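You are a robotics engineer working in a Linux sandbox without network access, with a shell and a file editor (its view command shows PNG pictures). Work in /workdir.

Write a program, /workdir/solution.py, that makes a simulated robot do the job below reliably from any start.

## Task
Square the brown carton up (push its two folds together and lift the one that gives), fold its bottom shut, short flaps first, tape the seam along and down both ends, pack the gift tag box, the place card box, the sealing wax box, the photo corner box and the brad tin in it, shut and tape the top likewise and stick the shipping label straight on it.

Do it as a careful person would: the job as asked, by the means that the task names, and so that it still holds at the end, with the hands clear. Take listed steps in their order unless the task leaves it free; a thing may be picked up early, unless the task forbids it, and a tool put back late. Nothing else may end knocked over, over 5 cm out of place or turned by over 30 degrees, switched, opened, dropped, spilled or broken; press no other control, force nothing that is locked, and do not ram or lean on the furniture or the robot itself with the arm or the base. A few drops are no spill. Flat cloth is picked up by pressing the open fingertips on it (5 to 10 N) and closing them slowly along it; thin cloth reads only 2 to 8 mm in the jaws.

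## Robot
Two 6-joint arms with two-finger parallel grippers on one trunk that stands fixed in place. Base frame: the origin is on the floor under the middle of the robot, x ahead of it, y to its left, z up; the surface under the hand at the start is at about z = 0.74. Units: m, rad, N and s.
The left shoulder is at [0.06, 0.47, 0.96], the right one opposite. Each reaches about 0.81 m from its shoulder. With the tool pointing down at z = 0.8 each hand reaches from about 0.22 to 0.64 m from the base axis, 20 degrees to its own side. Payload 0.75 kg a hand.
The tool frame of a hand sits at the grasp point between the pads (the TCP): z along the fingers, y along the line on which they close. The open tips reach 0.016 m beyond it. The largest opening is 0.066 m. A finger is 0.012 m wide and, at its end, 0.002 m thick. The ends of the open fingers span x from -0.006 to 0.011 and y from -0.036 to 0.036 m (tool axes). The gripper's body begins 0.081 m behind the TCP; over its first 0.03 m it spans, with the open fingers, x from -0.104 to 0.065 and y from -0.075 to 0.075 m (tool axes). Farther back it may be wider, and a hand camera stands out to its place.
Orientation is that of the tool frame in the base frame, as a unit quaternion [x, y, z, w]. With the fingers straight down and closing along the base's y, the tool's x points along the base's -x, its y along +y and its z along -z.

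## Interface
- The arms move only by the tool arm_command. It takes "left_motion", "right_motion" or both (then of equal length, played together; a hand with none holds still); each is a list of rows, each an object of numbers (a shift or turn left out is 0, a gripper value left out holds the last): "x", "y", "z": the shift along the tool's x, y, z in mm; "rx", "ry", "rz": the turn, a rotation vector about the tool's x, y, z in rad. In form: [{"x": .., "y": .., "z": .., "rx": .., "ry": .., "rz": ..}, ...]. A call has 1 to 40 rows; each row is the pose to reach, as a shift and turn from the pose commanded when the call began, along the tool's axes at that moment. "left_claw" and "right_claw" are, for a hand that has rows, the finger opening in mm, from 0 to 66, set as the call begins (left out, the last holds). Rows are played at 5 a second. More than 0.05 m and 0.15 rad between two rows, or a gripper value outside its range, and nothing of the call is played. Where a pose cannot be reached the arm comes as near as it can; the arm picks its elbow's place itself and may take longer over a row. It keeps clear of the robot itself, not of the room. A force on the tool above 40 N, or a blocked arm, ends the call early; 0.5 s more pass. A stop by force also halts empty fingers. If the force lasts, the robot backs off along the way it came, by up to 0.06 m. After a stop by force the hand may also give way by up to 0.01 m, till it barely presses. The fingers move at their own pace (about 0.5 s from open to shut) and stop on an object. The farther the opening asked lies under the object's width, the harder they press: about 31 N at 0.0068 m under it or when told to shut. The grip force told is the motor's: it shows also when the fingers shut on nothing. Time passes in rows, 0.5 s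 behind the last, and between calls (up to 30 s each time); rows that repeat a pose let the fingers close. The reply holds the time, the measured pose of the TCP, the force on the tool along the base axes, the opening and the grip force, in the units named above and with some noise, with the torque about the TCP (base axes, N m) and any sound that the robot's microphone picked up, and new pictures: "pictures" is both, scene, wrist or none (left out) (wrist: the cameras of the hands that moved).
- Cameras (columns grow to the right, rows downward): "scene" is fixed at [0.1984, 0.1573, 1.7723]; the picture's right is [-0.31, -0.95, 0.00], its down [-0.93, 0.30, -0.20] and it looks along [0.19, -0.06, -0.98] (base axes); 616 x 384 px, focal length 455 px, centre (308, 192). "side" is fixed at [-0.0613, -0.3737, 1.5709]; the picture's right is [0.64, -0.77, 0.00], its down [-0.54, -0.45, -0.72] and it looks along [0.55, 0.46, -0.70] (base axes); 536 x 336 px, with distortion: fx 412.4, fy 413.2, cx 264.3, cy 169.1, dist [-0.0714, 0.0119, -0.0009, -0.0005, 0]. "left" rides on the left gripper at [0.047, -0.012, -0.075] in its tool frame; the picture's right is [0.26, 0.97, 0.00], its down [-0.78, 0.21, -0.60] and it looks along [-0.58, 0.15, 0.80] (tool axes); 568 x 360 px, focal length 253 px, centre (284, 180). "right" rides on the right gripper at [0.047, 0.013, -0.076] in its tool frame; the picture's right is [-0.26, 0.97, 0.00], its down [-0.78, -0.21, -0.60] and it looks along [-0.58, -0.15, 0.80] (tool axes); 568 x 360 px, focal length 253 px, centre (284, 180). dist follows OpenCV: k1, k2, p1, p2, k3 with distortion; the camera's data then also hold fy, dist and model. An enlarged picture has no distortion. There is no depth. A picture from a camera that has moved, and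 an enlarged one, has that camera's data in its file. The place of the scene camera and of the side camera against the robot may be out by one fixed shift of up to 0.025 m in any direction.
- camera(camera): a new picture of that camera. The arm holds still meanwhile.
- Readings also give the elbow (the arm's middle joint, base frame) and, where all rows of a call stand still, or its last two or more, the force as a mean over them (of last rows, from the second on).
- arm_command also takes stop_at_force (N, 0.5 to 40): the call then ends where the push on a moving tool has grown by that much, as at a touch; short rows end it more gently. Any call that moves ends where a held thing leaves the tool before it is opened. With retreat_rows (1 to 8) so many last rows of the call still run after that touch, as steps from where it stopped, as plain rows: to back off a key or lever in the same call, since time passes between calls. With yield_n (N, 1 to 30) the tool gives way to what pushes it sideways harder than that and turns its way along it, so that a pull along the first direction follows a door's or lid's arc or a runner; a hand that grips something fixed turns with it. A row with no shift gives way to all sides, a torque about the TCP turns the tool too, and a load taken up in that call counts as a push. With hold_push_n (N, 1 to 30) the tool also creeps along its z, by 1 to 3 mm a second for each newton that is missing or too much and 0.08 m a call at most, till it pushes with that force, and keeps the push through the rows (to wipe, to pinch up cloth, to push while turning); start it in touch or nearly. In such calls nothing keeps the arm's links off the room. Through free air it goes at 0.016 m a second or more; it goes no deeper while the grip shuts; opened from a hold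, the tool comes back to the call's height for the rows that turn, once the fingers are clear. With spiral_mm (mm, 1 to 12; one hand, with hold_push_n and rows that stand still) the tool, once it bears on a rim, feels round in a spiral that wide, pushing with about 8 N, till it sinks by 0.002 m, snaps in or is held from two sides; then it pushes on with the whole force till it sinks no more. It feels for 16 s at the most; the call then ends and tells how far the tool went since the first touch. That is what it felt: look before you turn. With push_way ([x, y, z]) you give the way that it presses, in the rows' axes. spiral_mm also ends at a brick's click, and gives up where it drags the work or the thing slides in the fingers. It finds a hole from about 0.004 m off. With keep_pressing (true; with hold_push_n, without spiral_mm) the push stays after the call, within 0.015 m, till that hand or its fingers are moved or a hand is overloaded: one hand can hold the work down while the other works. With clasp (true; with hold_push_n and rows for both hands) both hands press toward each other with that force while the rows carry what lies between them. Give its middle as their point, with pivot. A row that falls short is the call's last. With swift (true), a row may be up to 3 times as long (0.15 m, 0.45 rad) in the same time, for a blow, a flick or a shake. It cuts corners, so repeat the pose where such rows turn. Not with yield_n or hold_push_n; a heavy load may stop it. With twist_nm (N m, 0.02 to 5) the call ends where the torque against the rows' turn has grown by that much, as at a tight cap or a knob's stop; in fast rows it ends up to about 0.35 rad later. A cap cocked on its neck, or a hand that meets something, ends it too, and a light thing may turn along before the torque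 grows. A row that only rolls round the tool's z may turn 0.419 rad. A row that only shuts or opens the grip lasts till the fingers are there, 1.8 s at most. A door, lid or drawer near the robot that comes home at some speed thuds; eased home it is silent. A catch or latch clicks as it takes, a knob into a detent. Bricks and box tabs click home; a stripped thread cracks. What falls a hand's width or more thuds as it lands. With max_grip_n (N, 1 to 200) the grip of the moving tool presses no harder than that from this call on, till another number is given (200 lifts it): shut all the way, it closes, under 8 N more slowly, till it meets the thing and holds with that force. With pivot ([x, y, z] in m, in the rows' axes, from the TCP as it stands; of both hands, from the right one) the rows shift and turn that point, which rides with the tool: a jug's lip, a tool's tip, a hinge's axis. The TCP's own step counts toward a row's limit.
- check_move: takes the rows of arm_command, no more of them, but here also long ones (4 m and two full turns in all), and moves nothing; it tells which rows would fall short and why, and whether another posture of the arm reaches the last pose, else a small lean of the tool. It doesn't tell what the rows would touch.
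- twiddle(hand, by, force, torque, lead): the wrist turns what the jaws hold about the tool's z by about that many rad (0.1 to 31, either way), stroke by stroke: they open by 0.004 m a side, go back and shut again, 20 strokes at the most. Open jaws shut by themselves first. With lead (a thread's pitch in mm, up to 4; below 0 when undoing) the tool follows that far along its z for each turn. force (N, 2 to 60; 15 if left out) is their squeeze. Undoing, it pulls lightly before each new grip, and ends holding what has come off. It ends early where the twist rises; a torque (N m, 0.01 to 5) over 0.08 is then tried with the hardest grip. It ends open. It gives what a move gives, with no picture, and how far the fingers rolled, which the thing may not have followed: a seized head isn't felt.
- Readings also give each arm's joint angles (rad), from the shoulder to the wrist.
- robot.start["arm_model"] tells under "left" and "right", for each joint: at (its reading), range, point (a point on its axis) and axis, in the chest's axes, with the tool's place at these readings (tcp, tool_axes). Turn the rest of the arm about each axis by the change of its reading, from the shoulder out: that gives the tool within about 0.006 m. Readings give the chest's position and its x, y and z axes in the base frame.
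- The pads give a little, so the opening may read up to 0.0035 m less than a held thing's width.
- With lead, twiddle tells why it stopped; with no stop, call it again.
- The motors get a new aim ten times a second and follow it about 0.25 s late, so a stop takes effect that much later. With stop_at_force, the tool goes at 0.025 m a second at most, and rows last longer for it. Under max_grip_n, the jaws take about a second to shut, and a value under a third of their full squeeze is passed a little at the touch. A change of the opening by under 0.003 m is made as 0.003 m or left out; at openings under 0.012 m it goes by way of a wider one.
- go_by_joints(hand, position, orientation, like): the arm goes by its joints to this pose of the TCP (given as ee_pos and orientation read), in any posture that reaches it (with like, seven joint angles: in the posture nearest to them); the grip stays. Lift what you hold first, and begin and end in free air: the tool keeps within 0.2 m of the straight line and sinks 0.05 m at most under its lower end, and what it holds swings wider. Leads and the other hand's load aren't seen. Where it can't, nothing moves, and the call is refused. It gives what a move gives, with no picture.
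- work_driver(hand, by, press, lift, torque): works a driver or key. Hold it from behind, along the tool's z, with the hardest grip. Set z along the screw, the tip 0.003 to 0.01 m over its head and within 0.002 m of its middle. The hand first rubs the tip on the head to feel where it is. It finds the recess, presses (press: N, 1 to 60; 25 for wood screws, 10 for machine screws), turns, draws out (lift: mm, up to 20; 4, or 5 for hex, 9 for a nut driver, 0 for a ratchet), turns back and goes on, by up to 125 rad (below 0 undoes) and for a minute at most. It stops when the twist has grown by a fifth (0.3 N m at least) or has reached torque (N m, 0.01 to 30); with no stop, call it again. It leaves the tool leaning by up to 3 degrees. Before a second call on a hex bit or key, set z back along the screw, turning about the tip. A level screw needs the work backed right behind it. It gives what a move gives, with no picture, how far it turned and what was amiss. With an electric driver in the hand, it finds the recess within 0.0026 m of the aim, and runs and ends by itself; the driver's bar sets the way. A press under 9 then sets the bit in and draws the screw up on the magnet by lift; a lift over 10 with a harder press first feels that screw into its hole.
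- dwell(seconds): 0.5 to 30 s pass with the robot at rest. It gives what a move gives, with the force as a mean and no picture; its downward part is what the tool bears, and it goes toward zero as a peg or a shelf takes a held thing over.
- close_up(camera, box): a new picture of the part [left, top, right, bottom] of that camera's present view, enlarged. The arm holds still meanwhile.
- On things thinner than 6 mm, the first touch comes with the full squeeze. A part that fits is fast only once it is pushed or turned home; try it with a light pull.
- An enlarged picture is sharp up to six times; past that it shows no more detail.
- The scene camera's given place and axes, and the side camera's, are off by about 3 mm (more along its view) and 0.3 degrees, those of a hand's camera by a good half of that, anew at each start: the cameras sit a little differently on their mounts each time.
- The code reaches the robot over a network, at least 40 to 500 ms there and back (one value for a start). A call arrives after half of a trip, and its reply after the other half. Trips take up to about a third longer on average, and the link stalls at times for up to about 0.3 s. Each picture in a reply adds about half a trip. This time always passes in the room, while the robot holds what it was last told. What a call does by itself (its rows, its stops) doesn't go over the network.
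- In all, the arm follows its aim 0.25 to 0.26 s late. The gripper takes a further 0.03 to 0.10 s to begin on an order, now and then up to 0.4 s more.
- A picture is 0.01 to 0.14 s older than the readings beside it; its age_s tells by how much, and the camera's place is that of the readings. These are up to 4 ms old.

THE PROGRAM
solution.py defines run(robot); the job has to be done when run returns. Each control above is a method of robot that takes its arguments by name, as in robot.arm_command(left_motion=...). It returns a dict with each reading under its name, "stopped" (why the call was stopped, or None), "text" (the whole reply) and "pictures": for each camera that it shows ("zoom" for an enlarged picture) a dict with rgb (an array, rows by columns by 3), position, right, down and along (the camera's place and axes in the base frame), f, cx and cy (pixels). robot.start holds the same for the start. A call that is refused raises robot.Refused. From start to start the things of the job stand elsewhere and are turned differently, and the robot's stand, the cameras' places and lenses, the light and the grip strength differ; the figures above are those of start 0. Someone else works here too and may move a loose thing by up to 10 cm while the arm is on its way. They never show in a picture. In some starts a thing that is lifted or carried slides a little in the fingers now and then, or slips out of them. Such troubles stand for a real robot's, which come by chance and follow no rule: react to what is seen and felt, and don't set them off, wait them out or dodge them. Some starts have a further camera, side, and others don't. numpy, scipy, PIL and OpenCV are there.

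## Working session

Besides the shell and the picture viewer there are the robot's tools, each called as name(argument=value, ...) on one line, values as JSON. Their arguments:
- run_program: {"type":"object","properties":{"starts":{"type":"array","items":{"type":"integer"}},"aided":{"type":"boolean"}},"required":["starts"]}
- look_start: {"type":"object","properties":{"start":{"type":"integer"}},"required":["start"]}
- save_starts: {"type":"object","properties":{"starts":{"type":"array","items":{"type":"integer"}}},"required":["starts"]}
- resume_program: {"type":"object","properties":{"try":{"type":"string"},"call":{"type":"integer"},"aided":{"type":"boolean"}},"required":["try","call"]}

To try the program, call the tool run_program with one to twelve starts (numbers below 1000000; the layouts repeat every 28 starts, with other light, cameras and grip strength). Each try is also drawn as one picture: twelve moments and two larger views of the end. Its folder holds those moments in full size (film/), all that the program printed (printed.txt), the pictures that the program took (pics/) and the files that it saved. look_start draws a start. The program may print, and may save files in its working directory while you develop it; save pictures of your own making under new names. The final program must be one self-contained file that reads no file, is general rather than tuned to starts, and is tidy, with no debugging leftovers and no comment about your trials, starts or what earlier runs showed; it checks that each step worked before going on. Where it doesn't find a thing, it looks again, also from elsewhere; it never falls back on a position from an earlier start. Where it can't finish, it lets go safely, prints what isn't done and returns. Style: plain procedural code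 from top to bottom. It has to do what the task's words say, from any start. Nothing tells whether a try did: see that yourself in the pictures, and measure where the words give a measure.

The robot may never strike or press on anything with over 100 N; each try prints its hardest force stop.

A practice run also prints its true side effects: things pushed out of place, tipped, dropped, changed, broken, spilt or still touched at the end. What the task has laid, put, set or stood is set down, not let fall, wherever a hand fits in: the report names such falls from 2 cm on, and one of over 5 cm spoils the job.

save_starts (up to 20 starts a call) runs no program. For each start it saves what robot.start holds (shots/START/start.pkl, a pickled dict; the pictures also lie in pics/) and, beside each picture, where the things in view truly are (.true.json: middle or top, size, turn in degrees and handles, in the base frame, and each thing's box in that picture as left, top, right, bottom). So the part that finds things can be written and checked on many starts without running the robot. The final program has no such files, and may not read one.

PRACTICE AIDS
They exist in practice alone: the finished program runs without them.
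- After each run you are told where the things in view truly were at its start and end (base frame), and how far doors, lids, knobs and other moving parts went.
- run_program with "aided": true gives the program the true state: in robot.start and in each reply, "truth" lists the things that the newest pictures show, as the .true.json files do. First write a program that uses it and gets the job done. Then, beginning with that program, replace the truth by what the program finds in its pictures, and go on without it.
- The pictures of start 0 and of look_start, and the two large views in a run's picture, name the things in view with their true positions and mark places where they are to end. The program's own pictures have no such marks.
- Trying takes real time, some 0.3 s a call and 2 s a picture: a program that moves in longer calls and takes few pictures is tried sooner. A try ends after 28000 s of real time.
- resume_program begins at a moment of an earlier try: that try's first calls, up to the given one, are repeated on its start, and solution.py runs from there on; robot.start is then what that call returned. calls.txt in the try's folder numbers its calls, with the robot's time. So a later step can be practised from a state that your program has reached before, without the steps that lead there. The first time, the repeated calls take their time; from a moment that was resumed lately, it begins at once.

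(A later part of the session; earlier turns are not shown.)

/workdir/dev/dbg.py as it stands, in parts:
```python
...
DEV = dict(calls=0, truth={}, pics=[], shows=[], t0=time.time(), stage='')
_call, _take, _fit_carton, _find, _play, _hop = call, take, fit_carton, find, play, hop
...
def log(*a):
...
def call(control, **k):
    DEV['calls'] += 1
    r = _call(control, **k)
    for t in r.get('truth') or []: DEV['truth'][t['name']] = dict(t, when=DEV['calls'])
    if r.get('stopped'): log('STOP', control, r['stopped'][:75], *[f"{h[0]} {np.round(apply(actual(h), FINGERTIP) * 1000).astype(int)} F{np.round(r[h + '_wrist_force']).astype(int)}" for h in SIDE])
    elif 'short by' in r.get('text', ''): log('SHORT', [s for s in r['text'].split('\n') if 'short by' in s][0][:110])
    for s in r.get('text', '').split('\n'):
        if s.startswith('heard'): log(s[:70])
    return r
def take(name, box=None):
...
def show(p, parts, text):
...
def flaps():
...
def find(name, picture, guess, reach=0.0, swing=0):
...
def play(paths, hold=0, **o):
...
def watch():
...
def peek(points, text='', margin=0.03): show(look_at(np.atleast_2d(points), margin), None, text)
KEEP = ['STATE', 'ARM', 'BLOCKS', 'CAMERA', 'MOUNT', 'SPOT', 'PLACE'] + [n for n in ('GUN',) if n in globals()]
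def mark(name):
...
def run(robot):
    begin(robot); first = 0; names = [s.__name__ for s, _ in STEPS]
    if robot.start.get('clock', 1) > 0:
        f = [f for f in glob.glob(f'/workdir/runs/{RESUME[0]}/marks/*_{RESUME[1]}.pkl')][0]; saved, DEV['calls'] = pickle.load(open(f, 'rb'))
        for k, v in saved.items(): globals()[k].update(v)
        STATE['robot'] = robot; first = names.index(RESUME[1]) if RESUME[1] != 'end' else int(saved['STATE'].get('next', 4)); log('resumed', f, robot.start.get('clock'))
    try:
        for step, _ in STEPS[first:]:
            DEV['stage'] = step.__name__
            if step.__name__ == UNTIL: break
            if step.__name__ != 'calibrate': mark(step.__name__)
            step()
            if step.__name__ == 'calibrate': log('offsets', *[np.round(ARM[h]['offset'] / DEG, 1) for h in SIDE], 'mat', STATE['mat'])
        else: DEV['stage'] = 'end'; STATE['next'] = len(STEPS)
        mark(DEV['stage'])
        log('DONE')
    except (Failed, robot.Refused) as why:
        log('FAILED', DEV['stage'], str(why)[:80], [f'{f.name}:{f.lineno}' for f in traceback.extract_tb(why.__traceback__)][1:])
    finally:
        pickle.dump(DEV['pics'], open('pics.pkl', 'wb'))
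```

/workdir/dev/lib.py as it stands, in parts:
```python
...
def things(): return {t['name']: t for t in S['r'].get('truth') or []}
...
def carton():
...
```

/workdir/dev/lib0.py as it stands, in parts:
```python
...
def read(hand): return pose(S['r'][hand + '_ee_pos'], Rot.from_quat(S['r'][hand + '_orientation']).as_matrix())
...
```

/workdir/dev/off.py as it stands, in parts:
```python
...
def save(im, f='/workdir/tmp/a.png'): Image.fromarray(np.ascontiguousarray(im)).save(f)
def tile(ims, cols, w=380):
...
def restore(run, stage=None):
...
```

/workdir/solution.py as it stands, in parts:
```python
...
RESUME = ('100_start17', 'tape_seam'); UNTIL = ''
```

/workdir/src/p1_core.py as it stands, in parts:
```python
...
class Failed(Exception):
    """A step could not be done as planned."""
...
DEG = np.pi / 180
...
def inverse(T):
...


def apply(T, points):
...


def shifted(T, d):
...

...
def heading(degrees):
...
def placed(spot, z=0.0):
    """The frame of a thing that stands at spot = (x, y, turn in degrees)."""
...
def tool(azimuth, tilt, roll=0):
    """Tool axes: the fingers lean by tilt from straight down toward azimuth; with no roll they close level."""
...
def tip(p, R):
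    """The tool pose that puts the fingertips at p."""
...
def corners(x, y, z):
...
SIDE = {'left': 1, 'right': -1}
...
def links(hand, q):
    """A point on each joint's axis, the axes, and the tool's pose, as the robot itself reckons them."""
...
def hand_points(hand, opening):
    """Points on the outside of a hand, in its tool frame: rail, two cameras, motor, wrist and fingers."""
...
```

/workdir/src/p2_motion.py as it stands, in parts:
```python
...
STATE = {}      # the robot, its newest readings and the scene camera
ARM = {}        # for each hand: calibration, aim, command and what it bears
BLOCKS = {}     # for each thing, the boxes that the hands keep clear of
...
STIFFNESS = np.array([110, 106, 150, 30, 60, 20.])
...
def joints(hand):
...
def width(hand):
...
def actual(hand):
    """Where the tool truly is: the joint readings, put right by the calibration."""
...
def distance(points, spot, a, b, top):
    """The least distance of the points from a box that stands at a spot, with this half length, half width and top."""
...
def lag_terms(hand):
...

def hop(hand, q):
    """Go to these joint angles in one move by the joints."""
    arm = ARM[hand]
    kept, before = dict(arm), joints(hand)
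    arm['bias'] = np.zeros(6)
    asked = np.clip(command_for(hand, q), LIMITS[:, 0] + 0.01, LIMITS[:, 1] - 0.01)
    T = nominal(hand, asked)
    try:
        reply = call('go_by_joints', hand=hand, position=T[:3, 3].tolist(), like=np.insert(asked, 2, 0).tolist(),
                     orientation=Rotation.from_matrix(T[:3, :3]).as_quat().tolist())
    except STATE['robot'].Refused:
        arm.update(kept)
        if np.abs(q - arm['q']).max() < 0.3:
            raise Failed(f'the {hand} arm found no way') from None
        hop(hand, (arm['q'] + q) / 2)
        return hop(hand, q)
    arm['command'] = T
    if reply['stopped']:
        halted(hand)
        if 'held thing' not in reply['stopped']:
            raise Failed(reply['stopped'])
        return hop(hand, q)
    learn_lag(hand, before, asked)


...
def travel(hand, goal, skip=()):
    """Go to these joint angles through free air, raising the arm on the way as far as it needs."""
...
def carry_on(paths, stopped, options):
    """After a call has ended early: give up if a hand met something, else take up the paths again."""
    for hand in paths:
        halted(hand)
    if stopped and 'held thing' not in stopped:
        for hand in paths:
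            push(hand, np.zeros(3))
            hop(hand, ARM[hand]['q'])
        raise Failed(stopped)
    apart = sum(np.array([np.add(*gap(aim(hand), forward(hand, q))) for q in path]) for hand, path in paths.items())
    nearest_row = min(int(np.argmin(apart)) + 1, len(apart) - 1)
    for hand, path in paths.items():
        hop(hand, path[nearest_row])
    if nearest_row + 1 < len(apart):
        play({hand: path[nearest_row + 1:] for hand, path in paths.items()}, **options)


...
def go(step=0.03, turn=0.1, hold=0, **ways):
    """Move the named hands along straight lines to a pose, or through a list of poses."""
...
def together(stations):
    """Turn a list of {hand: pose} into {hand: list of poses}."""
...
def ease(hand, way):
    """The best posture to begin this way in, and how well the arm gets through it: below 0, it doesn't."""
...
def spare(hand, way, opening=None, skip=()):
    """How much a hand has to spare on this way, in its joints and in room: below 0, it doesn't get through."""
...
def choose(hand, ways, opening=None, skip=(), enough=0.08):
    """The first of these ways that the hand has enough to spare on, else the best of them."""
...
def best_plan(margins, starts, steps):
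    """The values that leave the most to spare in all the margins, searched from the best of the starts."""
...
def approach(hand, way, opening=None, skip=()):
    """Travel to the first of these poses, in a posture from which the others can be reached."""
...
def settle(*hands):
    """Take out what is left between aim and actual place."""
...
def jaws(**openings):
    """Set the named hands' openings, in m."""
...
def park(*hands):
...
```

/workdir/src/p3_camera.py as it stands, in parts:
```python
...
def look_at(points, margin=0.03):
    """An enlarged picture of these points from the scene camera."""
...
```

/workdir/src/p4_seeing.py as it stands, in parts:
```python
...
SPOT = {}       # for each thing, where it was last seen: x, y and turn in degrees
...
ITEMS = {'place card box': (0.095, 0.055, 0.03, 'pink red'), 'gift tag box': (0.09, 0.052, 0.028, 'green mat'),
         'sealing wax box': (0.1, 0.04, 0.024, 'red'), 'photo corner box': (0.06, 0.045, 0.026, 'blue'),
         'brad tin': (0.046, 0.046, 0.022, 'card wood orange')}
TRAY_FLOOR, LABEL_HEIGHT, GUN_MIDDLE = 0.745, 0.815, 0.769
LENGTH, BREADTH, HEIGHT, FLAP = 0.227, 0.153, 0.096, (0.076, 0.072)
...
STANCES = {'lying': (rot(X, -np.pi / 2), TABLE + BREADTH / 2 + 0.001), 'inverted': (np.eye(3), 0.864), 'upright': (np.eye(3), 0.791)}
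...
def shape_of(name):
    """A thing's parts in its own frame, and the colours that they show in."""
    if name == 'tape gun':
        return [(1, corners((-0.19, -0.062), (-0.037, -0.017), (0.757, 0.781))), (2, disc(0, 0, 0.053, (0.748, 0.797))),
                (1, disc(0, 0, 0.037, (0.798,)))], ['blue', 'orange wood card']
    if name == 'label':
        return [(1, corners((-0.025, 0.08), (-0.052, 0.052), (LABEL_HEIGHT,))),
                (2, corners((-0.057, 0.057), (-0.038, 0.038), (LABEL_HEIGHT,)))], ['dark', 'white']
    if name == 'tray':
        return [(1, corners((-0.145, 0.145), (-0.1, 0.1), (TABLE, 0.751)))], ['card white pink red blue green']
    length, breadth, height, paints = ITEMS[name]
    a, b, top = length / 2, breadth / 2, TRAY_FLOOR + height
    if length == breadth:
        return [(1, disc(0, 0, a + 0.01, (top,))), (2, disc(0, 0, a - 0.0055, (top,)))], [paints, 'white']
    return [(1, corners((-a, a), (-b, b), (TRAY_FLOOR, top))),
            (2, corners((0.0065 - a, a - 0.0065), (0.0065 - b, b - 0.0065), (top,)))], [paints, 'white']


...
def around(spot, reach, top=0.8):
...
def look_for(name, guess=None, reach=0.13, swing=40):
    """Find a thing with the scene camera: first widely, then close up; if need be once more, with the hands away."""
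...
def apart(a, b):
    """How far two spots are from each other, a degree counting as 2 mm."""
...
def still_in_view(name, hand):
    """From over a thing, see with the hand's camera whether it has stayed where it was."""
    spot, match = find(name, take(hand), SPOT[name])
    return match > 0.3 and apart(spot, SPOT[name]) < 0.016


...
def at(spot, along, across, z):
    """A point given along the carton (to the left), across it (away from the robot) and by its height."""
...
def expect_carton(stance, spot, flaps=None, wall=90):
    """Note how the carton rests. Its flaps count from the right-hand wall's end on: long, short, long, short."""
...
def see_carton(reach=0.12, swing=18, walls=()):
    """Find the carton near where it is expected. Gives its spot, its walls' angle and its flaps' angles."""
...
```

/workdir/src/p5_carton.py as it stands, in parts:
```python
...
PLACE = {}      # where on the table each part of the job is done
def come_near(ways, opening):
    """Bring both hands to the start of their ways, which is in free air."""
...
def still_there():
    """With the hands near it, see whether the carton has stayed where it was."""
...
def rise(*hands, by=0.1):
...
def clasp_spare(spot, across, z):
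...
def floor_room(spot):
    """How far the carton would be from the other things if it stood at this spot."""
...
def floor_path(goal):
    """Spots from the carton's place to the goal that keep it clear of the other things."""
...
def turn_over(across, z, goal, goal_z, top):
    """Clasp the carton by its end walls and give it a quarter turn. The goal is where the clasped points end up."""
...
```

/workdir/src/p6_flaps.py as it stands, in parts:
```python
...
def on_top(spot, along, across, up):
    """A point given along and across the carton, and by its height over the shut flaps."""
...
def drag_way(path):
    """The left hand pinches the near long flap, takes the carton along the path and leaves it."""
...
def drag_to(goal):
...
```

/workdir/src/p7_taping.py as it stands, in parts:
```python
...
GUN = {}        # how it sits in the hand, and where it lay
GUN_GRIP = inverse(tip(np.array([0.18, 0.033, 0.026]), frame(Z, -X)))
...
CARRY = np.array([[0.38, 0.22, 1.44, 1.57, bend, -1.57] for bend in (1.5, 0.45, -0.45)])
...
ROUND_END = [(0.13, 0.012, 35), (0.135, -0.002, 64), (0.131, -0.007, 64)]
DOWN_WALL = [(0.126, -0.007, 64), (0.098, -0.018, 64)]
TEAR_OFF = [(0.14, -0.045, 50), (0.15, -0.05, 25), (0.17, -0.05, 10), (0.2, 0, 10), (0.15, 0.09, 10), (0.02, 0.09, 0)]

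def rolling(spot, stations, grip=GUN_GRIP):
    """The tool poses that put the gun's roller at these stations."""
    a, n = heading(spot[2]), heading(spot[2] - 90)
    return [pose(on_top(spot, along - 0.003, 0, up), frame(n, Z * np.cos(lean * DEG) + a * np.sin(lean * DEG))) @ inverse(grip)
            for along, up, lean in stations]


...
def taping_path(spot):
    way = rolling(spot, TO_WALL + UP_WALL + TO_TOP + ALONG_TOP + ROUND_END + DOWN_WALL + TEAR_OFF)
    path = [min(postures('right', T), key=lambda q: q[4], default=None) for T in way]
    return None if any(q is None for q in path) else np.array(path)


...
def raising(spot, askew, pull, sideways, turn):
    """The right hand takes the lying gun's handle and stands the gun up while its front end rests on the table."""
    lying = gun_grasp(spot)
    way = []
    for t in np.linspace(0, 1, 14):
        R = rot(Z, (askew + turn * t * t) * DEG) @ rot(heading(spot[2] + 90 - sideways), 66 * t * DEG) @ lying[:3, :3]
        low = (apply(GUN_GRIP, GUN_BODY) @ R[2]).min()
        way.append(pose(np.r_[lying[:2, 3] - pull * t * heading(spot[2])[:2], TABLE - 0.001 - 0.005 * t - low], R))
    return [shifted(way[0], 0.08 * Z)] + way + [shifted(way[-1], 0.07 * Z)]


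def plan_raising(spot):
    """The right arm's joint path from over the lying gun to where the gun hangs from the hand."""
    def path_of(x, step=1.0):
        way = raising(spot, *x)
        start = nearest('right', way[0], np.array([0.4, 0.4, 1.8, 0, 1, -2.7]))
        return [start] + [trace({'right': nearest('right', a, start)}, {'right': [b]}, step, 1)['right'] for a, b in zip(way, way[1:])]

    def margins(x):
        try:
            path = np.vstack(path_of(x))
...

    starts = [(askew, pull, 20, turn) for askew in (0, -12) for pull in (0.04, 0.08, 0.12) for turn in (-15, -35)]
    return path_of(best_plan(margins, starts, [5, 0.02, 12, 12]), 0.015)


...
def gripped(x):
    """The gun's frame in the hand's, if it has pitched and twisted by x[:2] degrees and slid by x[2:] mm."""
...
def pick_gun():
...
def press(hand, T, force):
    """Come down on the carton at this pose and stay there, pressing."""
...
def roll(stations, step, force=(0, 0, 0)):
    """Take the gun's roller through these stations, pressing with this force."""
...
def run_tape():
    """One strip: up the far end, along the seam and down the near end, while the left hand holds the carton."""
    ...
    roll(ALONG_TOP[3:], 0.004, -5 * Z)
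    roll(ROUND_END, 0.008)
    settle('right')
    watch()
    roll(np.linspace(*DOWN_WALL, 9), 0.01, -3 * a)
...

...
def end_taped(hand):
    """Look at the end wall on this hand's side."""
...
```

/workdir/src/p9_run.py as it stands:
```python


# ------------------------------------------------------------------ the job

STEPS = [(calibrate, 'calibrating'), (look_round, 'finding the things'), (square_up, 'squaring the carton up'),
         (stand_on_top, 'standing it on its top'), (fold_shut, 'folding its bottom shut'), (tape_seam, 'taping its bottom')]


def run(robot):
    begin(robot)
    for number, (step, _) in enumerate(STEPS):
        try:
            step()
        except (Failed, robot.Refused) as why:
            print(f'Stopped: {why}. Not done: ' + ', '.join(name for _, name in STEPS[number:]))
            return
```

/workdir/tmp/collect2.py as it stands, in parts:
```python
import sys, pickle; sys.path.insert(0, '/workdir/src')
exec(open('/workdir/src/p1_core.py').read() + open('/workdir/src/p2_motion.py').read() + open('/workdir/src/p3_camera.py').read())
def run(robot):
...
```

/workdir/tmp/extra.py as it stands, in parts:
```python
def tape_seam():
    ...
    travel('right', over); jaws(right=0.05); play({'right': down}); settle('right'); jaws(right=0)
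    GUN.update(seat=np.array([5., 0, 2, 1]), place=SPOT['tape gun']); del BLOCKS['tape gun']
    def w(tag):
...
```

```bash
cd /workdir; rm tmp/extra.py; python3 - <<'E'
import re
def sub(f,a,b,n=1):
    s=open(f).read(); assert a in s,(f,a); open(f,'w').write(s.replace(a,b) if n==0 else s.replace(a,b,n))
f='src/p7_taping.py'
sub(f,"66 * t * DEG","78 * t * DEG")
sub(f,"np.linspace(0, 1, 14)","np.linspace(0, 1, 16)")
sub(f,"for turn in (-15, -35)]","for turn in (-20, -40, -60)]")
sub(f,"for pull in (0.04, 0.08, 0.12)","for pull in (0.02, 0.06, 0.1)")
sub(f,"seat=np.array([5., 0, 2, 1])","seat=np.array([2., 0, 4, 2])")
sub(f,"    roll(ROUND_END, 0.008)\n    settle('right')\n","    roll(ROUND_END, 0.008)\n")
sub(f,"def rolling(spot, stations, grip=GUN_GRIP):","def rolling(spot, stations, grip):")
sub(f,"+ DOWN_WALL + TEAR_OFF)\n","+ DOWN_WALL + TEAR_OFF, gripped([4, 0, 5, 3]))\n")
f='src/p2_motion.py'
sub(f,"""        if np.abs(q - arm['q']).max() < 0.3:
            raise Failed(f'the {hand} arm found no way') from None
""","""        if np.abs(q - arm['q']).max() < 0.3:
            if last_resort:
                raise Failed(f'the {hand} arm found no way') from None
            return play({hand: np.linspace(arm['q'], q, 5)[1:]})
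""")
sub(f,"def hop(hand, q):\n","def hop(hand, q, last_resort=False):\n")
sub(f,"""        hop(hand, (arm['q'] + q) / 2)
        return hop(hand, q)
""","""        hop(hand, (arm['q'] + q) / 2, last_resort)
        return hop(hand, q, last_resort)
""")
sub(f,"""            raise Failed(reply['stopped'])
        return hop(hand, q)
""","""            raise Failed(reply['stopped'])
        return hop(hand, q, last_resort)
""")
sub(f,"            hop(hand, ARM[hand]['q'])\n","            hop(hand, ARM[hand]['q'], True)\n")
sub(f,"        hop(hand, path[nearest_row])\n","        hop(hand, path[nearest_row], True)\n")
f='src/p4_seeing.py'
sub(f,"""    if name == 'tray':
        return [(1, corners((-0.145""","""    if name == 'stuck label':
        top = STANCES['upright'][1] + HEIGHT / 2 + 0.002
        return [(1, corners((-0.07, 0.07), (-0.051, 0.051), (top,))),
                (2, corners((-0.057, 0.057), (-0.038, 0.038), (top,)))], ['card wood orange', 'white']
    if name == 'tray':
        return [(1, corners((-0.145""")
f='dev/dbg.py'
sub(f,"    r = _call(control, **k)\n","""    try: r = _call(control, **k)
    except STATE['robot'].Refused as e:
        log('REFUSED', control, k.get('hand'), str(e)[:150], np.round(joints(k.get('hand', 'right')), 2), np.round(k.get('like', []), 2)); raise
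""")
sub(f,"names = [s.__name__ for s, _ in STEPS]\n","names = [s.__name__ for s, _ in STEPS]; names = [n + '2' * (n in names[:i]) for i, n in enumerate(names)]\n")
sub(f,"""        for step, _ in STEPS[first:]:
            DEV['stage'] = step.__name__
            if step.__name__ == UNTIL: break
            if step.__name__ != 'calibrate': mark(step.__name__)
""","""        for (step, _), name in zip(STEPS[first:], names[first:]):
            DEV['stage'] = name
            if name == UNTIL: break
            if name != 'calibrate': mark(name)
""")
sub(f,"[n for n in ('GUN',) if n in globals()]","[n for n in ('GUN', 'PACKED') if n in globals()]")
E
cat > src/p8_packing.py <<'E'


# ------------------------------------------------------------------ standing the carton upright

def between_tips(spot, off, up=0.0):
    """Both hands' shut fingertips at the end walls of the inverted carton, so far off them."""
    return {hand: tip(at(spot, side * (LENGTH / 2 + off), 0, 0.88 + up), tool(0.4 * (spot[2] - 90) - 90 * side, 45))
            for hand, side in SIDE.items()}


def swing_back():
    """Take the carton between two fingertips and turn it square to the robot again."""
    goal = PLACE['middle']
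    for _ in range(4):
        spot = SPOT['carton'][:3]
        if abs(spot[2] - goal[2]) < 8 and clasp_spare(spot, -0.03, 0.864) > min(0, clasp_spare(goal, -0.03, 0.864) - 0.02):
            return
        stations = [between_tips(spot, 0.03, 0.1), between_tips(spot, 0.02), between_tips(spot, -0.006)]
        stations += [between_tips(step, -0.006) for step in floor_path(goal)[1:]]
        stations += [between_tips(goal, 0.025), between_tips(goal, 0.04, 0.1)]
        come_near(together(stations), 0)
        if not still_there():
            continue
        go(**stations[1])
        go(0.006, **stations[2])
        go(0.008, 0.04, **together(stations[3:-1]))
        go(**stations[-1])
        expect_carton('inverted', goal)
        park()
        see_carton()


def stand_upright():
    swing_back()
    goal = PLACE['middle']
    turn_over(-0.03, 0.864, goal + [0.02, 0, 0], 0.8465, 0.915)
    STATE['taped'] = True
    expect_carton('lying', goal + [0.02, 0, 0], np.zeros(4))
    see_carton()
    turn_over(-0.033, 0.851, goal + [0.0325, 0, 0], 0.824, 0.9)
    expect_carton('upright', goal)
    see_carton()


# ------------------------------------------------------------------ packing

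# The things are stacked in the middle, where the short flaps don't reach when they are creased. For each: its place along
# and across the carton, the height of its underside when let go, how far from its middle it is held, and the hand's tilt.
STACK = {'place card box': (-0.031, 0.01, 0.76, 0.027, 18), 'gift tag box': (0.03, 0.012, 0.76, 0.025, 18),
         'sealing wax box': (0, 0.003, 0.782, 0.028, 10), 'photo corner box': (0, -0.022, 0.805, 0.02, 0),
         'brad tin': (0, 0.035, 0.805, 0, 0)}
GRIP_DEPTH, OVER_FLAPS = 0.012, 0.945


def picking_way(name):
    """The left hand comes down on a thing and lifts it higher than the carton's flaps."""
    spot, (length, breadth, height, _), (off, tilt) = SPOT[name], ITEMS[name], STACK[name][3:]
    turns = (0, -25, 25, -50, 50, -75, 75) if length == breadth else spot[2] + np.array([0, -180, 180])
    ways = [[tip(np.r_[spot[:2], z + height - GRIP_DEPTH] + off * heading(turn), tool(turn, tilt))
             for z in (TRAY_FLOOR + 0.08, TRAY_FLOOR, OVER_FLAPS)] for turn in sorted(turns, key=abs)]
    return choose('left', ways, min(0.066, breadth + 0.016), (name, 'tray', 'table'), 0.04)


def packing_way(spot, name):
    """The left hand lowers a thing into the carton, shifts it to its place and sets it down."""
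    along, across, z, off, tilt = STACK[name]
    return [tip(at(spot, shift, across + off, level + ITEMS[name][2] - GRIP_DEPTH), tool(spot[2] - 90, tilt))
            for shift, level in ((0, OVER_FLAPS), (0, z + 0.03), (along, z + 0.022), (along, z))]


def make_room(names):
    """See that the carton stands where the left hand reaches into it, but is not in its way at the things."""
    picking = np.vstack([apply(picking_way(name)[1], hand_points('left', 0.066)) for name in names])

    def margins(spot):
        return ([ease('left', packing_way(spot, name)[::3])[0] for name in names]
                + [4 * floor_room(spot), 2 * (spot[0] - STATE['mat'][0] + 0.18), 0.25 - 0.005 * abs(spot[2] - 90),
                   5 * distance(picking, spot, LENGTH / 2, BREADTH / 2, 0.915) - 0.02, spare('left', drag_way([spot]), 0.04, ('carton',))])

    if min(margins(SPOT['carton'][:3])) < 0.03:
        starts = [(x, SPOT['tray'][1] - y, 90) for x in (0.36, 0.4) for y in (0.26, 0.29, 0.32, 0.36)]
        drag_to(best_plan(margins, starts, [0.02, 0.02, 6]))


def holds(name):
    return abs(width('left') - ITEMS[name][1] + 0.001) < 0.005


def pack_one(name):
    """Put one thing into the carton. Tells whether it got there."""
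    breadth = ITEMS[name][1]
    over, down, up = way = picking_way(name)
    approach('left', way, min(0.066, breadth + 0.016))
    if not still_in_view(name, 'left'):
        return False
    go(0.015, left=down)
    settle('left')
    jaws(left=0)
    if holds(name):
        go(0.02, left=up)
    if not holds(name):
        jaws(left=0.066)
        go(left=up)
        return False
    del BLOCKS[name]
    ARM['left']['held'] = apply(inverse(down) @ placed(SPOT[name]), shape_of(name)[0][0][1])
    see_carton()
    over, *down = way = packing_way(SPOT['carton'], name)
    approach('left', way)
    if holds(name):
        go(0.015, left=down)
        settle('left')
    packed = holds(name)
    ARM['left']['held'] = np.zeros((0, 3))
    jaws(left=min(0.066, breadth + 0.008))
    go(0.02, left=way[-2::-1] if packed else over)
    return packed


def pack():
    left = list(STACK)
    for _ in range(len(left) + 6):
        park()
        look_for(left[0])
        make_room(left)
        if pack_one(left[0]):
            left.pop(0)
        if not left:
            park()
            return see_carton()
    raise Failed(f'the {left[0]} could not be packed')


# ------------------------------------------------------------------ the label

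def pinching(spot, z, turn, tilt, roll=0, back=0.0):
    """The right hand's fingertips above and below the near right corner of a label at this spot and height."""
    forth = heading(spot[2] + turn)
    return tip(apply(placed(spot, z), [-0.048, -0.022, 0]) - back * forth, tool(spot[2] + turn, tilt, roll - 90))


def label_place(spot):
    return np.r_[at(spot, 0, -0.015, 0)[:2], spot[2] - 180]


def laying_way(spot, turn):
    """The label's hanging end touches first, and the rest is rolled down after it."""
    return [pinching(label_place(spot), on_top(spot, 0, 0, up)[2], turn, 65, roll, back) for up, roll, back in
            ((0.11, 0, 0), (0.08, -25, 0), (0.045, -20, 0), (0.025, -10, 0), (0.008, 0, 0), (0.012, 0, 0.05), (0.1, 0, 0.06))]


def dab(spot, along, across):
    """The left hand's fingertips on the label."""
    return tip(on_top(spot, along, across - 0.015, 0.002), tool(spot[2] + 146, 40))


def peel_label():
    """Take the label off its feeder. Gives the angle between the fingers and the label's length."""
    for _ in range(4):
        look_for('label')
        spot = SPOT['label']
        drawn = np.r_[spot[:2] + 0.02 * heading(spot[2])[:2], spot[2]]
        ways = {(turn, tilt): [pinching(place, LABEL_HEIGHT + up, turn, tilt, 0, back) for place, up, back in
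                               ((spot, 0.1, 0.05), (spot, 0, 0.04), (spot, 0, 0), (spot, 0.02, 0), (drawn, 0.06, 0), (drawn, 0.2, 0))]
                for turn in (65, 75, 85) for tilt in (70, 65, 60, 55)}
        way = choose('right', ways.values(), 0.02, ('feeder',), 0.05)
        approach('right', way, 0.02)
        go(0.02, right=way[1])
        settle('right')
        before = SPOT['label']
        look_for('label', reach=0.03, swing=8)
        if apart(SPOT['label'], before) < 0.008:
            go(0.008, right=way[2])
            settle('right')
            jaws(right=0)
            go(0.01, right=way[3:])
            peek(apply(actual('right'), [[0, 0, 0.05]]), 'held', 0.1)
            show(take('right'), None, 'held')
            return next(turn for (turn, _), option in ways.items() if option is way)
        go(right=way[0])
        park('right')
    raise Failed('the label could not be taken')


def stick_label():
    turn = peel_label()
    spot = see_carton()
    over, *down, out, away = way = laying_way(spot, turn)
    approach('right', way)
    go(0.02, right=down[0])
    settle('right')
    peek(on_top(spot, 0, 0, 0.05), 'over', 0.1)
    show(take('right'), None, 'over')
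    go(0.006, right=down[1:])
    hold = dab(spot, -0.025, 0.015)
    approach('left', [shifted(hold, 0.06 * Z + 0.04 * Y), hold], 0)
    press('left', hold, 8)
    peek(on_top(spot, 0, 0, 0.05), 'pressed', 0.1)
    jaws(right=0.012)
    go(0.005, right=out)
    go(right=away)
    park('right')
    rise('left', by=0.02)
    for along, across in [(0, 0)] + [(along, across) for along in (-0.022, 0.022, -0.046, 0.046) for across in (0.026, -0.026)]:
        press('left', dab(spot, along, across), 6)
        rise('left', by=0.02)
    rise('left', by=0.06)
    park()
    spot = see_carton()
    seen, match = find('stuck label', look_at(around(spot, 0.12, 0.85), 0), label_place(spot), 0.04, 16)
    if match < 0.3 or abs(seen[2] - label_place(spot)[2]) > 5:
        raise Failed('the label is not straight on the carton')
E
python3 - <<'E'
f='/workdir/src/p9_run.py'; s=open(f).read()
s=s.replace("(tape_seam, 'taping its bottom')]","(tape_seam, 'taping its bottom'),\n         (stand_upright, 'standing it upright'), (pack, 'packing it'), (fold_shut, 'folding its top shut'),\n         (tape_seam, 'taping its top'), (stick_label, 'sticking the label on')]"); open(f,'w').write(s)
E
./mk 100_start17 tape_seam
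```

```text
 273 MARK tape_seam call 169 real 104
```

resume_program(try="100_start17", call=169, aided=true)

```text
start 17: the program ran to its end; ended at 466 s after 124 calls; force stops 0; side effects: none; picture: runs/104_start17/film.png
truly, at the start (base frame, m): gift tag box middle [0.566, 0.382, 0.759], turned -91.0 degrees; brown carton inside top [0.451, 0.074, 0.818], turned -121.0 degrees; place card box middle [0.569, 0.292, 0.76], turned -85.0 degrees; sealing wax box middle [0.431, 0.377, 0.757], turned -85.0 degrees; photo corner box middle [0.459, 0.288, 0.758], turned -91.0 degrees; brad tin middle [0.379, 0.285, 0.756], turned -88.0 degrees; shipping label middle [0.474, -0.436, 0.815], turned -90.0 degrees; brown carton back bottom flap middle [0.336, -0.032, 0.751], turned to 0.0 degrees (shut 90.0, open 0.0); brown carton back wall middle [0.41, -0.077, 0.751], turned to 178.0 degrees (shut 90.0, open 0.0); brown carton back top flap middle [0.484, -0.121, 0.751], turned to 0.0 degrees (shut 90.0, open 0.0); brown carton front bottom flap middle [0.413, 0.096, 0.742], turned to 0.0 degrees (shut 90.0, open 0.0); brown carton left bottom flap middle [0.434, 0.124, 0.748], turned to 0.0 degrees (shut 90.0, open 0.0); brown carton left wall middle [0.505, 0.082, 0.748], turned to 2.0 degrees (shut 90.0, open 0.0); brown carton front top flap middle [0.561, 0.007, 0.742], turned to 0.0 degrees (shut 90.0, open 0.0); blue tape gun middle [0.52, -0.252, 0.769], turned 15.0 degrees; order tray middle [0.482, 0.334, 0.745], turned -88.0 degrees
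truly, at the end (base frame, m): brown carton middle [0.341, -0.077, 0.864], turned -47.0 degrees; gift tag box middle [0.566, 0.382, 0.759], turned -91.0 degrees; brown carton inside top [0.397, -0.025, 0.906], turned -47.0 degrees; place card box middle [0.569, 0.292, 0.76], turned -85.0 degrees; sealing wax box middle [0.431, 0.377, 0.757], turned -85.0 degrees; photo corner box middle [0.459, 0.288, 0.758], turned -91.0 degrees; brad tin middle [0.379, 0.285, 0.756], turned -88.0 degrees; shipping label middle [0.474, -0.436, 0.815], turned -90.0 degrees; label feeder middle [0.5, -0.436, 0.777], turned -90.0 degrees
truly, parts that move: brown carton back bottom flap turns from 90 (shut) to 0 (open) degrees: 0 at the start, 0 to 90.4 on the way, 90.4 at the end; brown carton back wall turns from 90 (shut) to 0 (open) degrees: 178 at the start, 92.6 to 178 on the way, 92.6 at the end; brown carton back top flap turns from 90 (shut) to 0 (open) degrees: 0 at the start, 0 to 1.7 on the way, 1.7 at the end; brown carton front bottom flap turns from 90 (shut) to 0 (open) degrees: 0 at the start, 0 to 90.4 on the way, 90.3 at the end; brown carton left bottom flap turns from 90 (shut) to 0 (open) degrees: 0 at the start, 0 to 94.5 on the way, 94.4 at the end; brown carton left wall turns from 90 (shut) to 0 (open) degrees: 2 at the start, 2 to 87.4 on the way, 87.4 at the end; brown carton front top flap turns from 90 (shut) to 0 (open) degrees: 0 at the start, 0 to 1 on the way, 0.8 at the end; brown carton right wall turns from 90 (shut) to 0 (open) degrees: 87.4 at the start, 87.4 to 87.4 on the way, 87.4 at the end
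FAILED tape_seam the tape gun could not be picked up ['tape_seam:1683', 'pick_gun:1573']
```

```bash
cd /workdir; cat runs/104*/log.txt | cut -c1-190 | grep -v "heard: rip"; ./sh 104 2 0 5 304
```

```text
 273 resumed /workdir/runs/100_start17/marks/00272.7_tape_seam.pkl 272.8
 273 MARK tape_seam call 169 real 0
 273 tape gun scene 0 [ 552 -233] 16.0 m0.94
 273 tape gun scene 1 [ 552 -233] 15.8 m0.97
 282 tape gun right 2 [ 552 -236] 14.8 m0.92
 304 carton 3 inverted [398 -32] 132.6 [88 59 96 69 86] m0.78 d [ 1 -1] {'rb': 94, 'fb': 45, 'bb': 45, 'lb': 94, 'lw': 87}
 316 grip 4 seat [-1.4  0.   4.   1.4] w22.0 roller [-155   10   -4] true [-1.2  0.4  3.9  3.6] [-155    7   -3]
 321 watch seat [-1.4  0.   4.   1.4] w22.3 roller [-124    1  -35] true [-1.4 -2.4  5.2  3.9] [-126   -2  -43]
 329 grip 7 seat [ 3.7 -0.   3.6  3. ] w22.0 roller [-113  -20   38] true [ 2.8 -0.6  4.8  3.8] [-115  -18   37]
 336 grip 9 seat [3.  0.  4.9 2.5] w22.0 roller [-37   0  13] true [ 2.1 -0.2  5.8  3.9] [-38   1  12]
 343 grip 11 seat [ 2.6 -0.   3.8  3.1] w22.0 roller [87 -1 13] true [ 2.1 -0.2  4.9  4. ] [86  0 12]
 358 watch seat [ 2.6 -0.   3.8  3.1] w22.0 roller [129  -1  -3] true [2.5 0.3 5.5 3.6] [128  -1  -4]
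 360 watch seat [ 2.6 -0.   3.8  3.1] w26.4 roller [ 92  -1 -19] true [ 2.  16.   6.8  2.2] [125   0 -57]
 362 heard: snap
 394 carton 15 inverted [397 -30] 133.1 [86 86 86 93 90] m0.81 d [-1  2] 
 394 taped scene 16 1.00
 404 taped left 17 0.00
 410 taped right 18 1.00
 410 tape gun scene 19 [ 588 -272] -11.2 m0.95
 410 tape gun scene 20 [ 588 -271] -11.2 m0.97
 418 tape gun right 21 [ 588 -275] -13.0 m0.24
 421 tape gun scene 22 [ 588 -272] -11.2 m0.95
 421 tape gun scene 23 [ 588 -271] -11.2 m0.97
 429 tape gun right 24 [ 588 -276] -13.2 m0.24
 432 tape gun scene 25 [ 588 -272] -11.2 m0.95
 432 tape gun scene 26 [ 588 -271] -11.2 m0.97
 440 tape gun right 27 [ 588 -274] -12.8 m0.22
 444 tape gun scene 28 [ 588 -272] -11.2 m0.95
 444 tape gun scene 29 [ 588 -271] -11.2 m0.97
 451 tape gun right 30 [ 588 -275] -12.8 m0.23
 455 tape gun scene 31 [ 588 -272] -11.2 m0.95
 455 tape gun scene 32 [ 588 -271] -11.2 m0.97
 463 tape gun right 33 [ 588 -276] -13.8 m0.24
 466 FAILED tape_seam the tape gun could not be picked up ['tape_seam:1683', 'pick_gun:1573']
28
```

View /workdir/tmp/a.png

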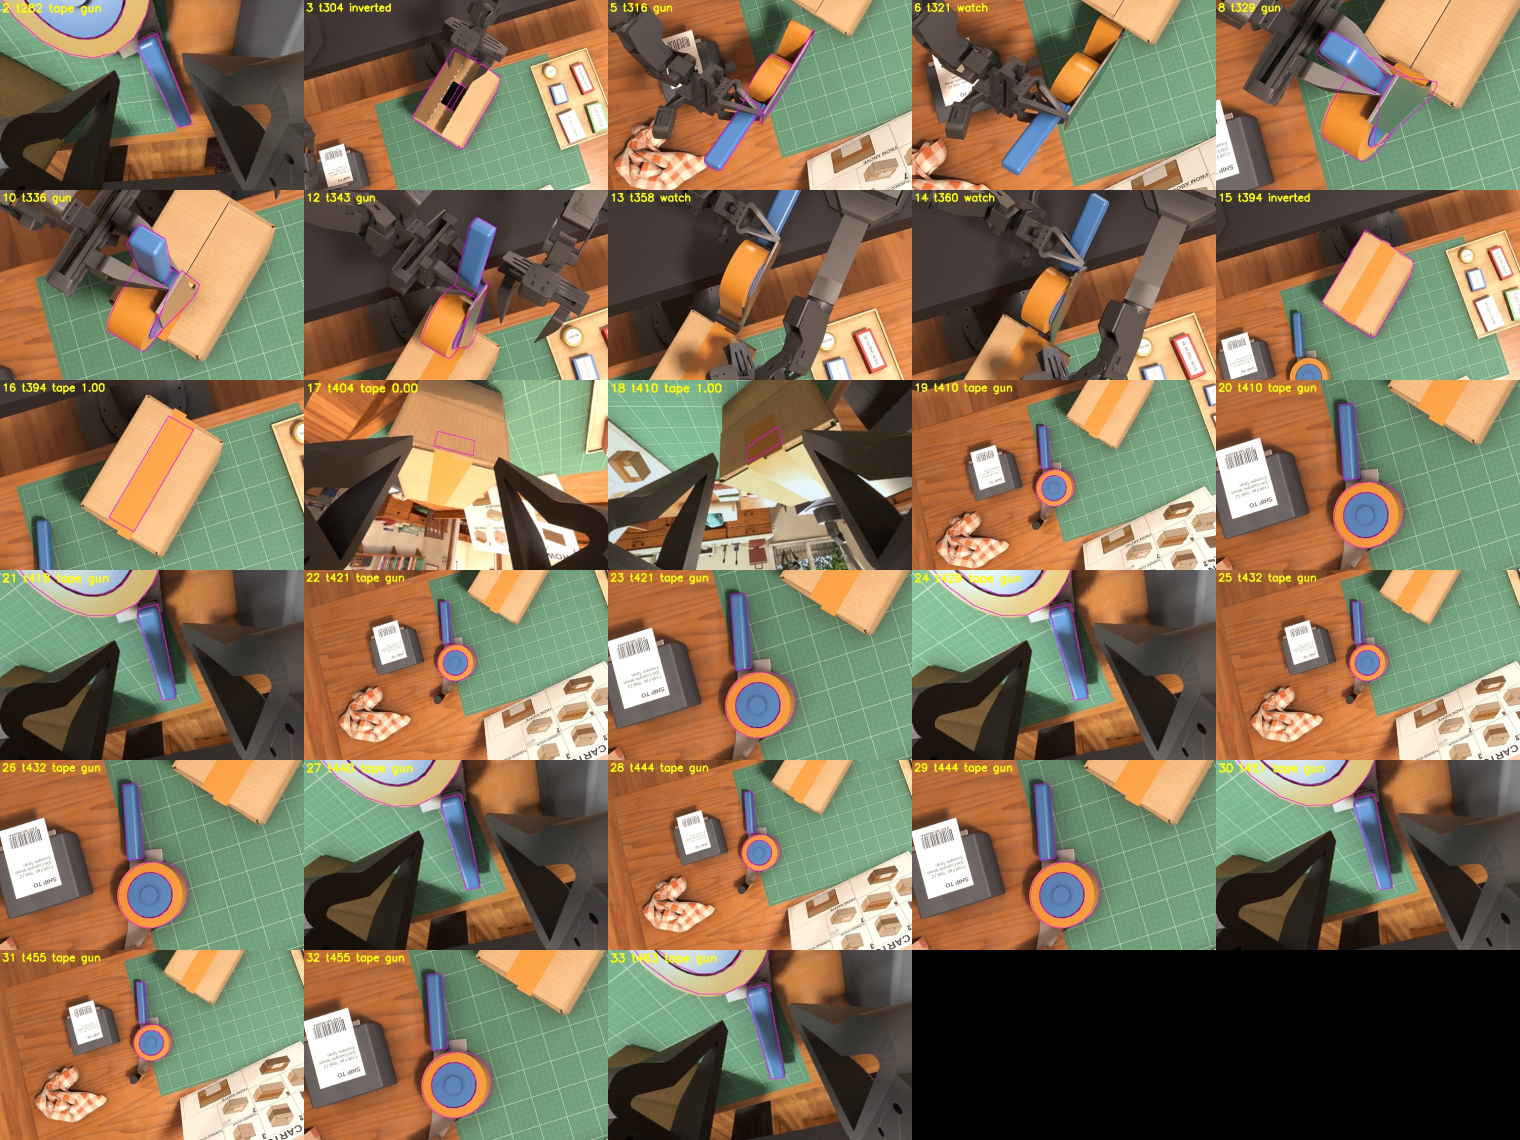

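```bash
cd /workdir; cat > tmp/v.py <<'E'
exec(open('/workdir/dev/off.py').read())
P=restore(sys.argv[1]); ids=[int(a) for a in sys.argv[2].split(',')]
save(tile([P[i]['rgb'] for i in ids],int(sys.argv[3]) if len(sys.argv)>3 else 2,int(sys.argv[4]) if len(sys.argv)>4 else 700))
E
python3 tmp/v.py 104_start17 17,18,13,14; awk '$1>350 && $1<396' runs/104*/moves.txt; grep -n "" runs/104*/calls.txt | sed -n 222,250p | cut -c1-100 | tr '\n' ';'
```

```text
 350.2 221 l [455 -20 917] err [-1.6 -0.3  1.3] push [ -0.  -0. -12.] F [ 5. -4. 31.] w0.0
 352.6 222 r [ 309   99 1106] err [ 2.1  0.1 -1.3] push [-0. -0. -5.] F [ -1. -12.   4.] w22.0
 357.8 223 r [ 227  188 1016] err [-0.8  0.6  4.8] push [0. 0. 0.] F [-1.  9. -2.] w22.0
 360.3 225 r [ 249  164 1005] err [ 3.7 -1.6 -0.5] push [ 2. -2. -0.] F [-2. 19. -9.] w26.4
 361.6 227 r [ 242  172 1012] err [-0.3  0.8  6.9] push [0. 0. 0.] F [ -1. -16.  -3.] w26.4
 368.1 228 r [ 426  -28 1187] err [-6.1  3.5  3.8] push [0. 0. 0.] F [ 5. 15. -2.] w25.7
 371.0 230 l [455 -20 977] err [-1.4 -1.1 -1.6] push [0. 0. 0.] F [ 0. -1. -6.] w0.0
 384.1 236 r [ 580 -237  877] err [ 2.1 -0.4  5.5] push [0. 0. 0.] F [-23.  -1.   4.] w22.0
 387.9 237 r [ 488 -279  742] err [2.2 1.2 2.5] push [0. 0. 0.] F [6. 1. 4.] w20.8
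 389.1 238 r [ 488 -279  742] err [-1.8 -0.7 -2.1] push [0. 0. 0.] F [ 5.  2. 10.] w49.3
 391.1 239 r [ 488 -279  822] err [-3.  -0.9 -6.9] push [0. 0. 0.] F [-1. -1. -6.] w49.6
222:222 352.6 s arm_command;223:223 357.8 s arm_command;224:224 357.8 s close_up;225:225 360.3 s arm_command;226:226 360.3 s close_up;227:227 361.6 s arm_command;228:228 368.1 s arm_command;229:229 369.6 s go_by_joints;230:230 371.0 s arm_command;231:231 373.5 s go_by_joints;232:232 377.1 s go_by_joints;233:233 378.9 s go_by_joints;234:234 380.8 s go_by_joints;235:235 382.6 s go_by_joints;236:236 384.1 s arm_command;237:237 387.9 s arm_command;238:238 389.1 s arm_command;239:239 391.1 s arm_command;240:240 392.8 s go_by_joints;241:241 394.5 s go_by_joints;242:242 394.5 s close_up;243:243 394.9 s close_up;244:244 396.9 s go_by_joints;245:245 398.7 s go_by_joints;246:246 400.3 s arm_command;247:247 400.3 s camera;248:248 402.3 s go_by_joints;249:249 404.1 s go_by_joints;250:250 406.4 s go_by_joints;
```

View /workdir/tmp/a.png

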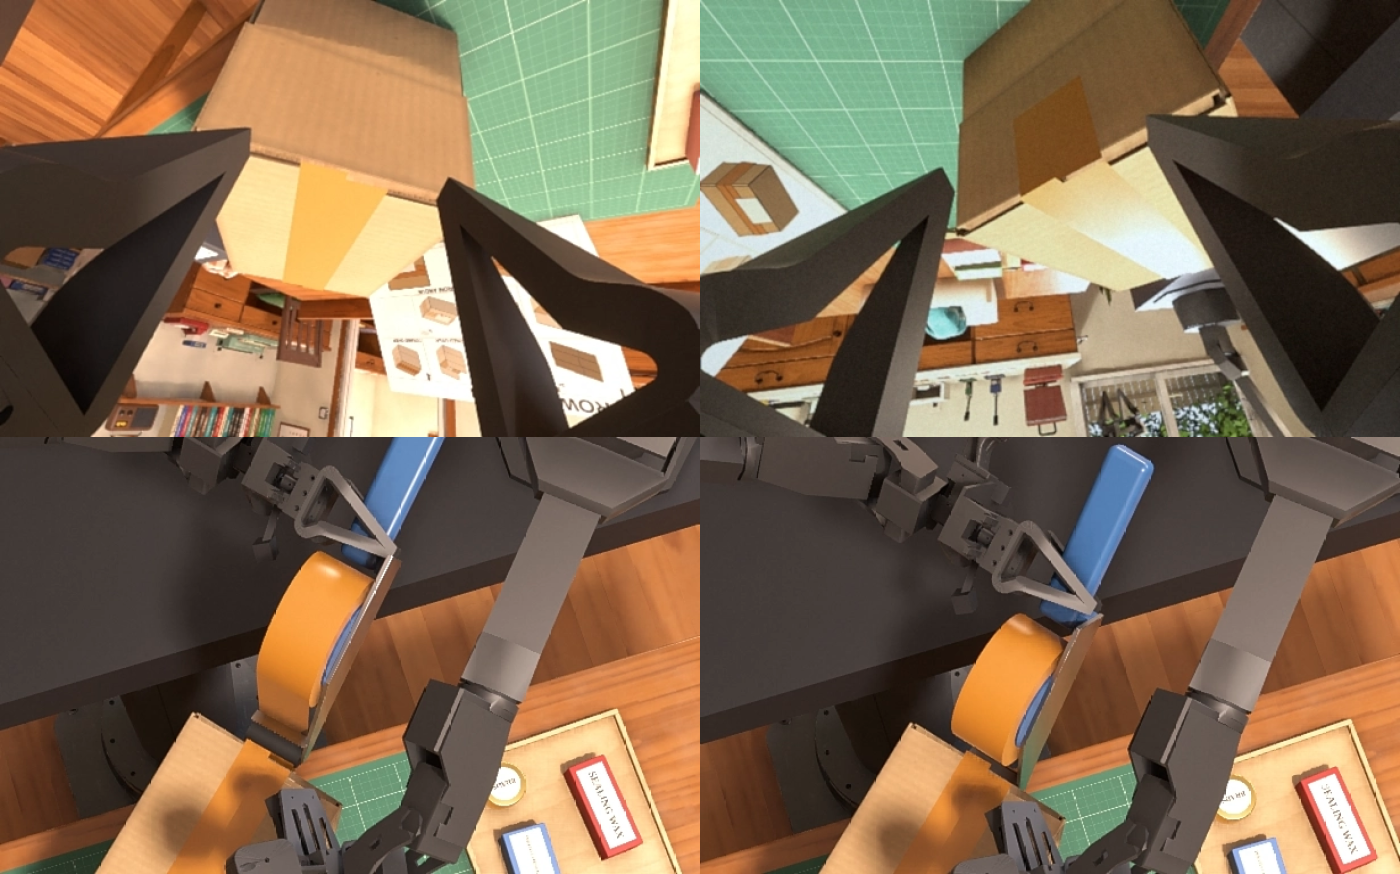

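```bash
cd /workdir
python3 - <<'E'
def sub(f,a,b):
    s=open(f).read(); assert a in s,(f,a); open(f,'w').write(s.replace(a,b,1))
sub('/workdir/dev/dbg.py',"first = names.index(RESUME[1]) if RESUME[1] != 'end' else int(saved['STATE'].get('next', 4));","first = names.index(RESUME[1]) if RESUME[1] in names else int(saved['STATE'].get('next', 4));")
sub('/workdir/dev/dbg.py',"    try:\n        for (step, _), name","    try:\n        if 'experiment' in globals(): return experiment()\n        for (step, _), name")
sub('/workdir/src/p4_seeing.py',"return match > 0.3 and apart(spot, SPOT[name]) < 0.016","return match > 0 and apart(spot, SPOT[name]) < 0.016")
E
cat > tmp/extra.py <<'E'
_roll = roll
def force_now():
    h = 'right'; arm = ARM[h]; terms, give = lag_terms(h); e = (joints(h) + arm['offset'] - arm['q']); P, A, T = links(h, arm['q']); r = (T @ gripped(GUN['seat']))[:3, 3]; a = heading(SPOT['carton'][2])
    lev = np.einsum('ij,ij->i', np.cross(r - P, a), A)
    return np.round((e * STIFFNESS / lev)[[0, 3, 4, 5]] - arm['push'][1] @ a, 1), np.round(lev[[0, 3, 4, 5]], 2)
def finish():
    roll(TEAR_OFF[:1], 0.006); watch(); roll(TEAR_OFF[1:], 0.015); travel('right', CARRY[2]); watch(); rise('left', by=0.06); park('left'); end_taped('left')
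def experiment():
    def stop(stations, *a):
        if stations is ROUND_END: raise KeyError
        _roll(stations, *a)
    globals()['roll'] = stop
    try: pick_gun(); run_tape()
    except KeyError: pass
    globals()['roll'] = _roll
    mark('far'); log('grip force', STATE['readings']['right_grip_force'])
    roll(ROUND_END, 0.008); watch(); log(*force_now())
    for s in np.linspace((0.126, -0.007, 64), (0.09, -0.014, 64), 7):
        roll([s], 0.01); watch(); log(*force_now())
    finish()
E
./mk 100_start17 tape_seam
```

```text
 273 MARK tape_seam call 169 real 104
```

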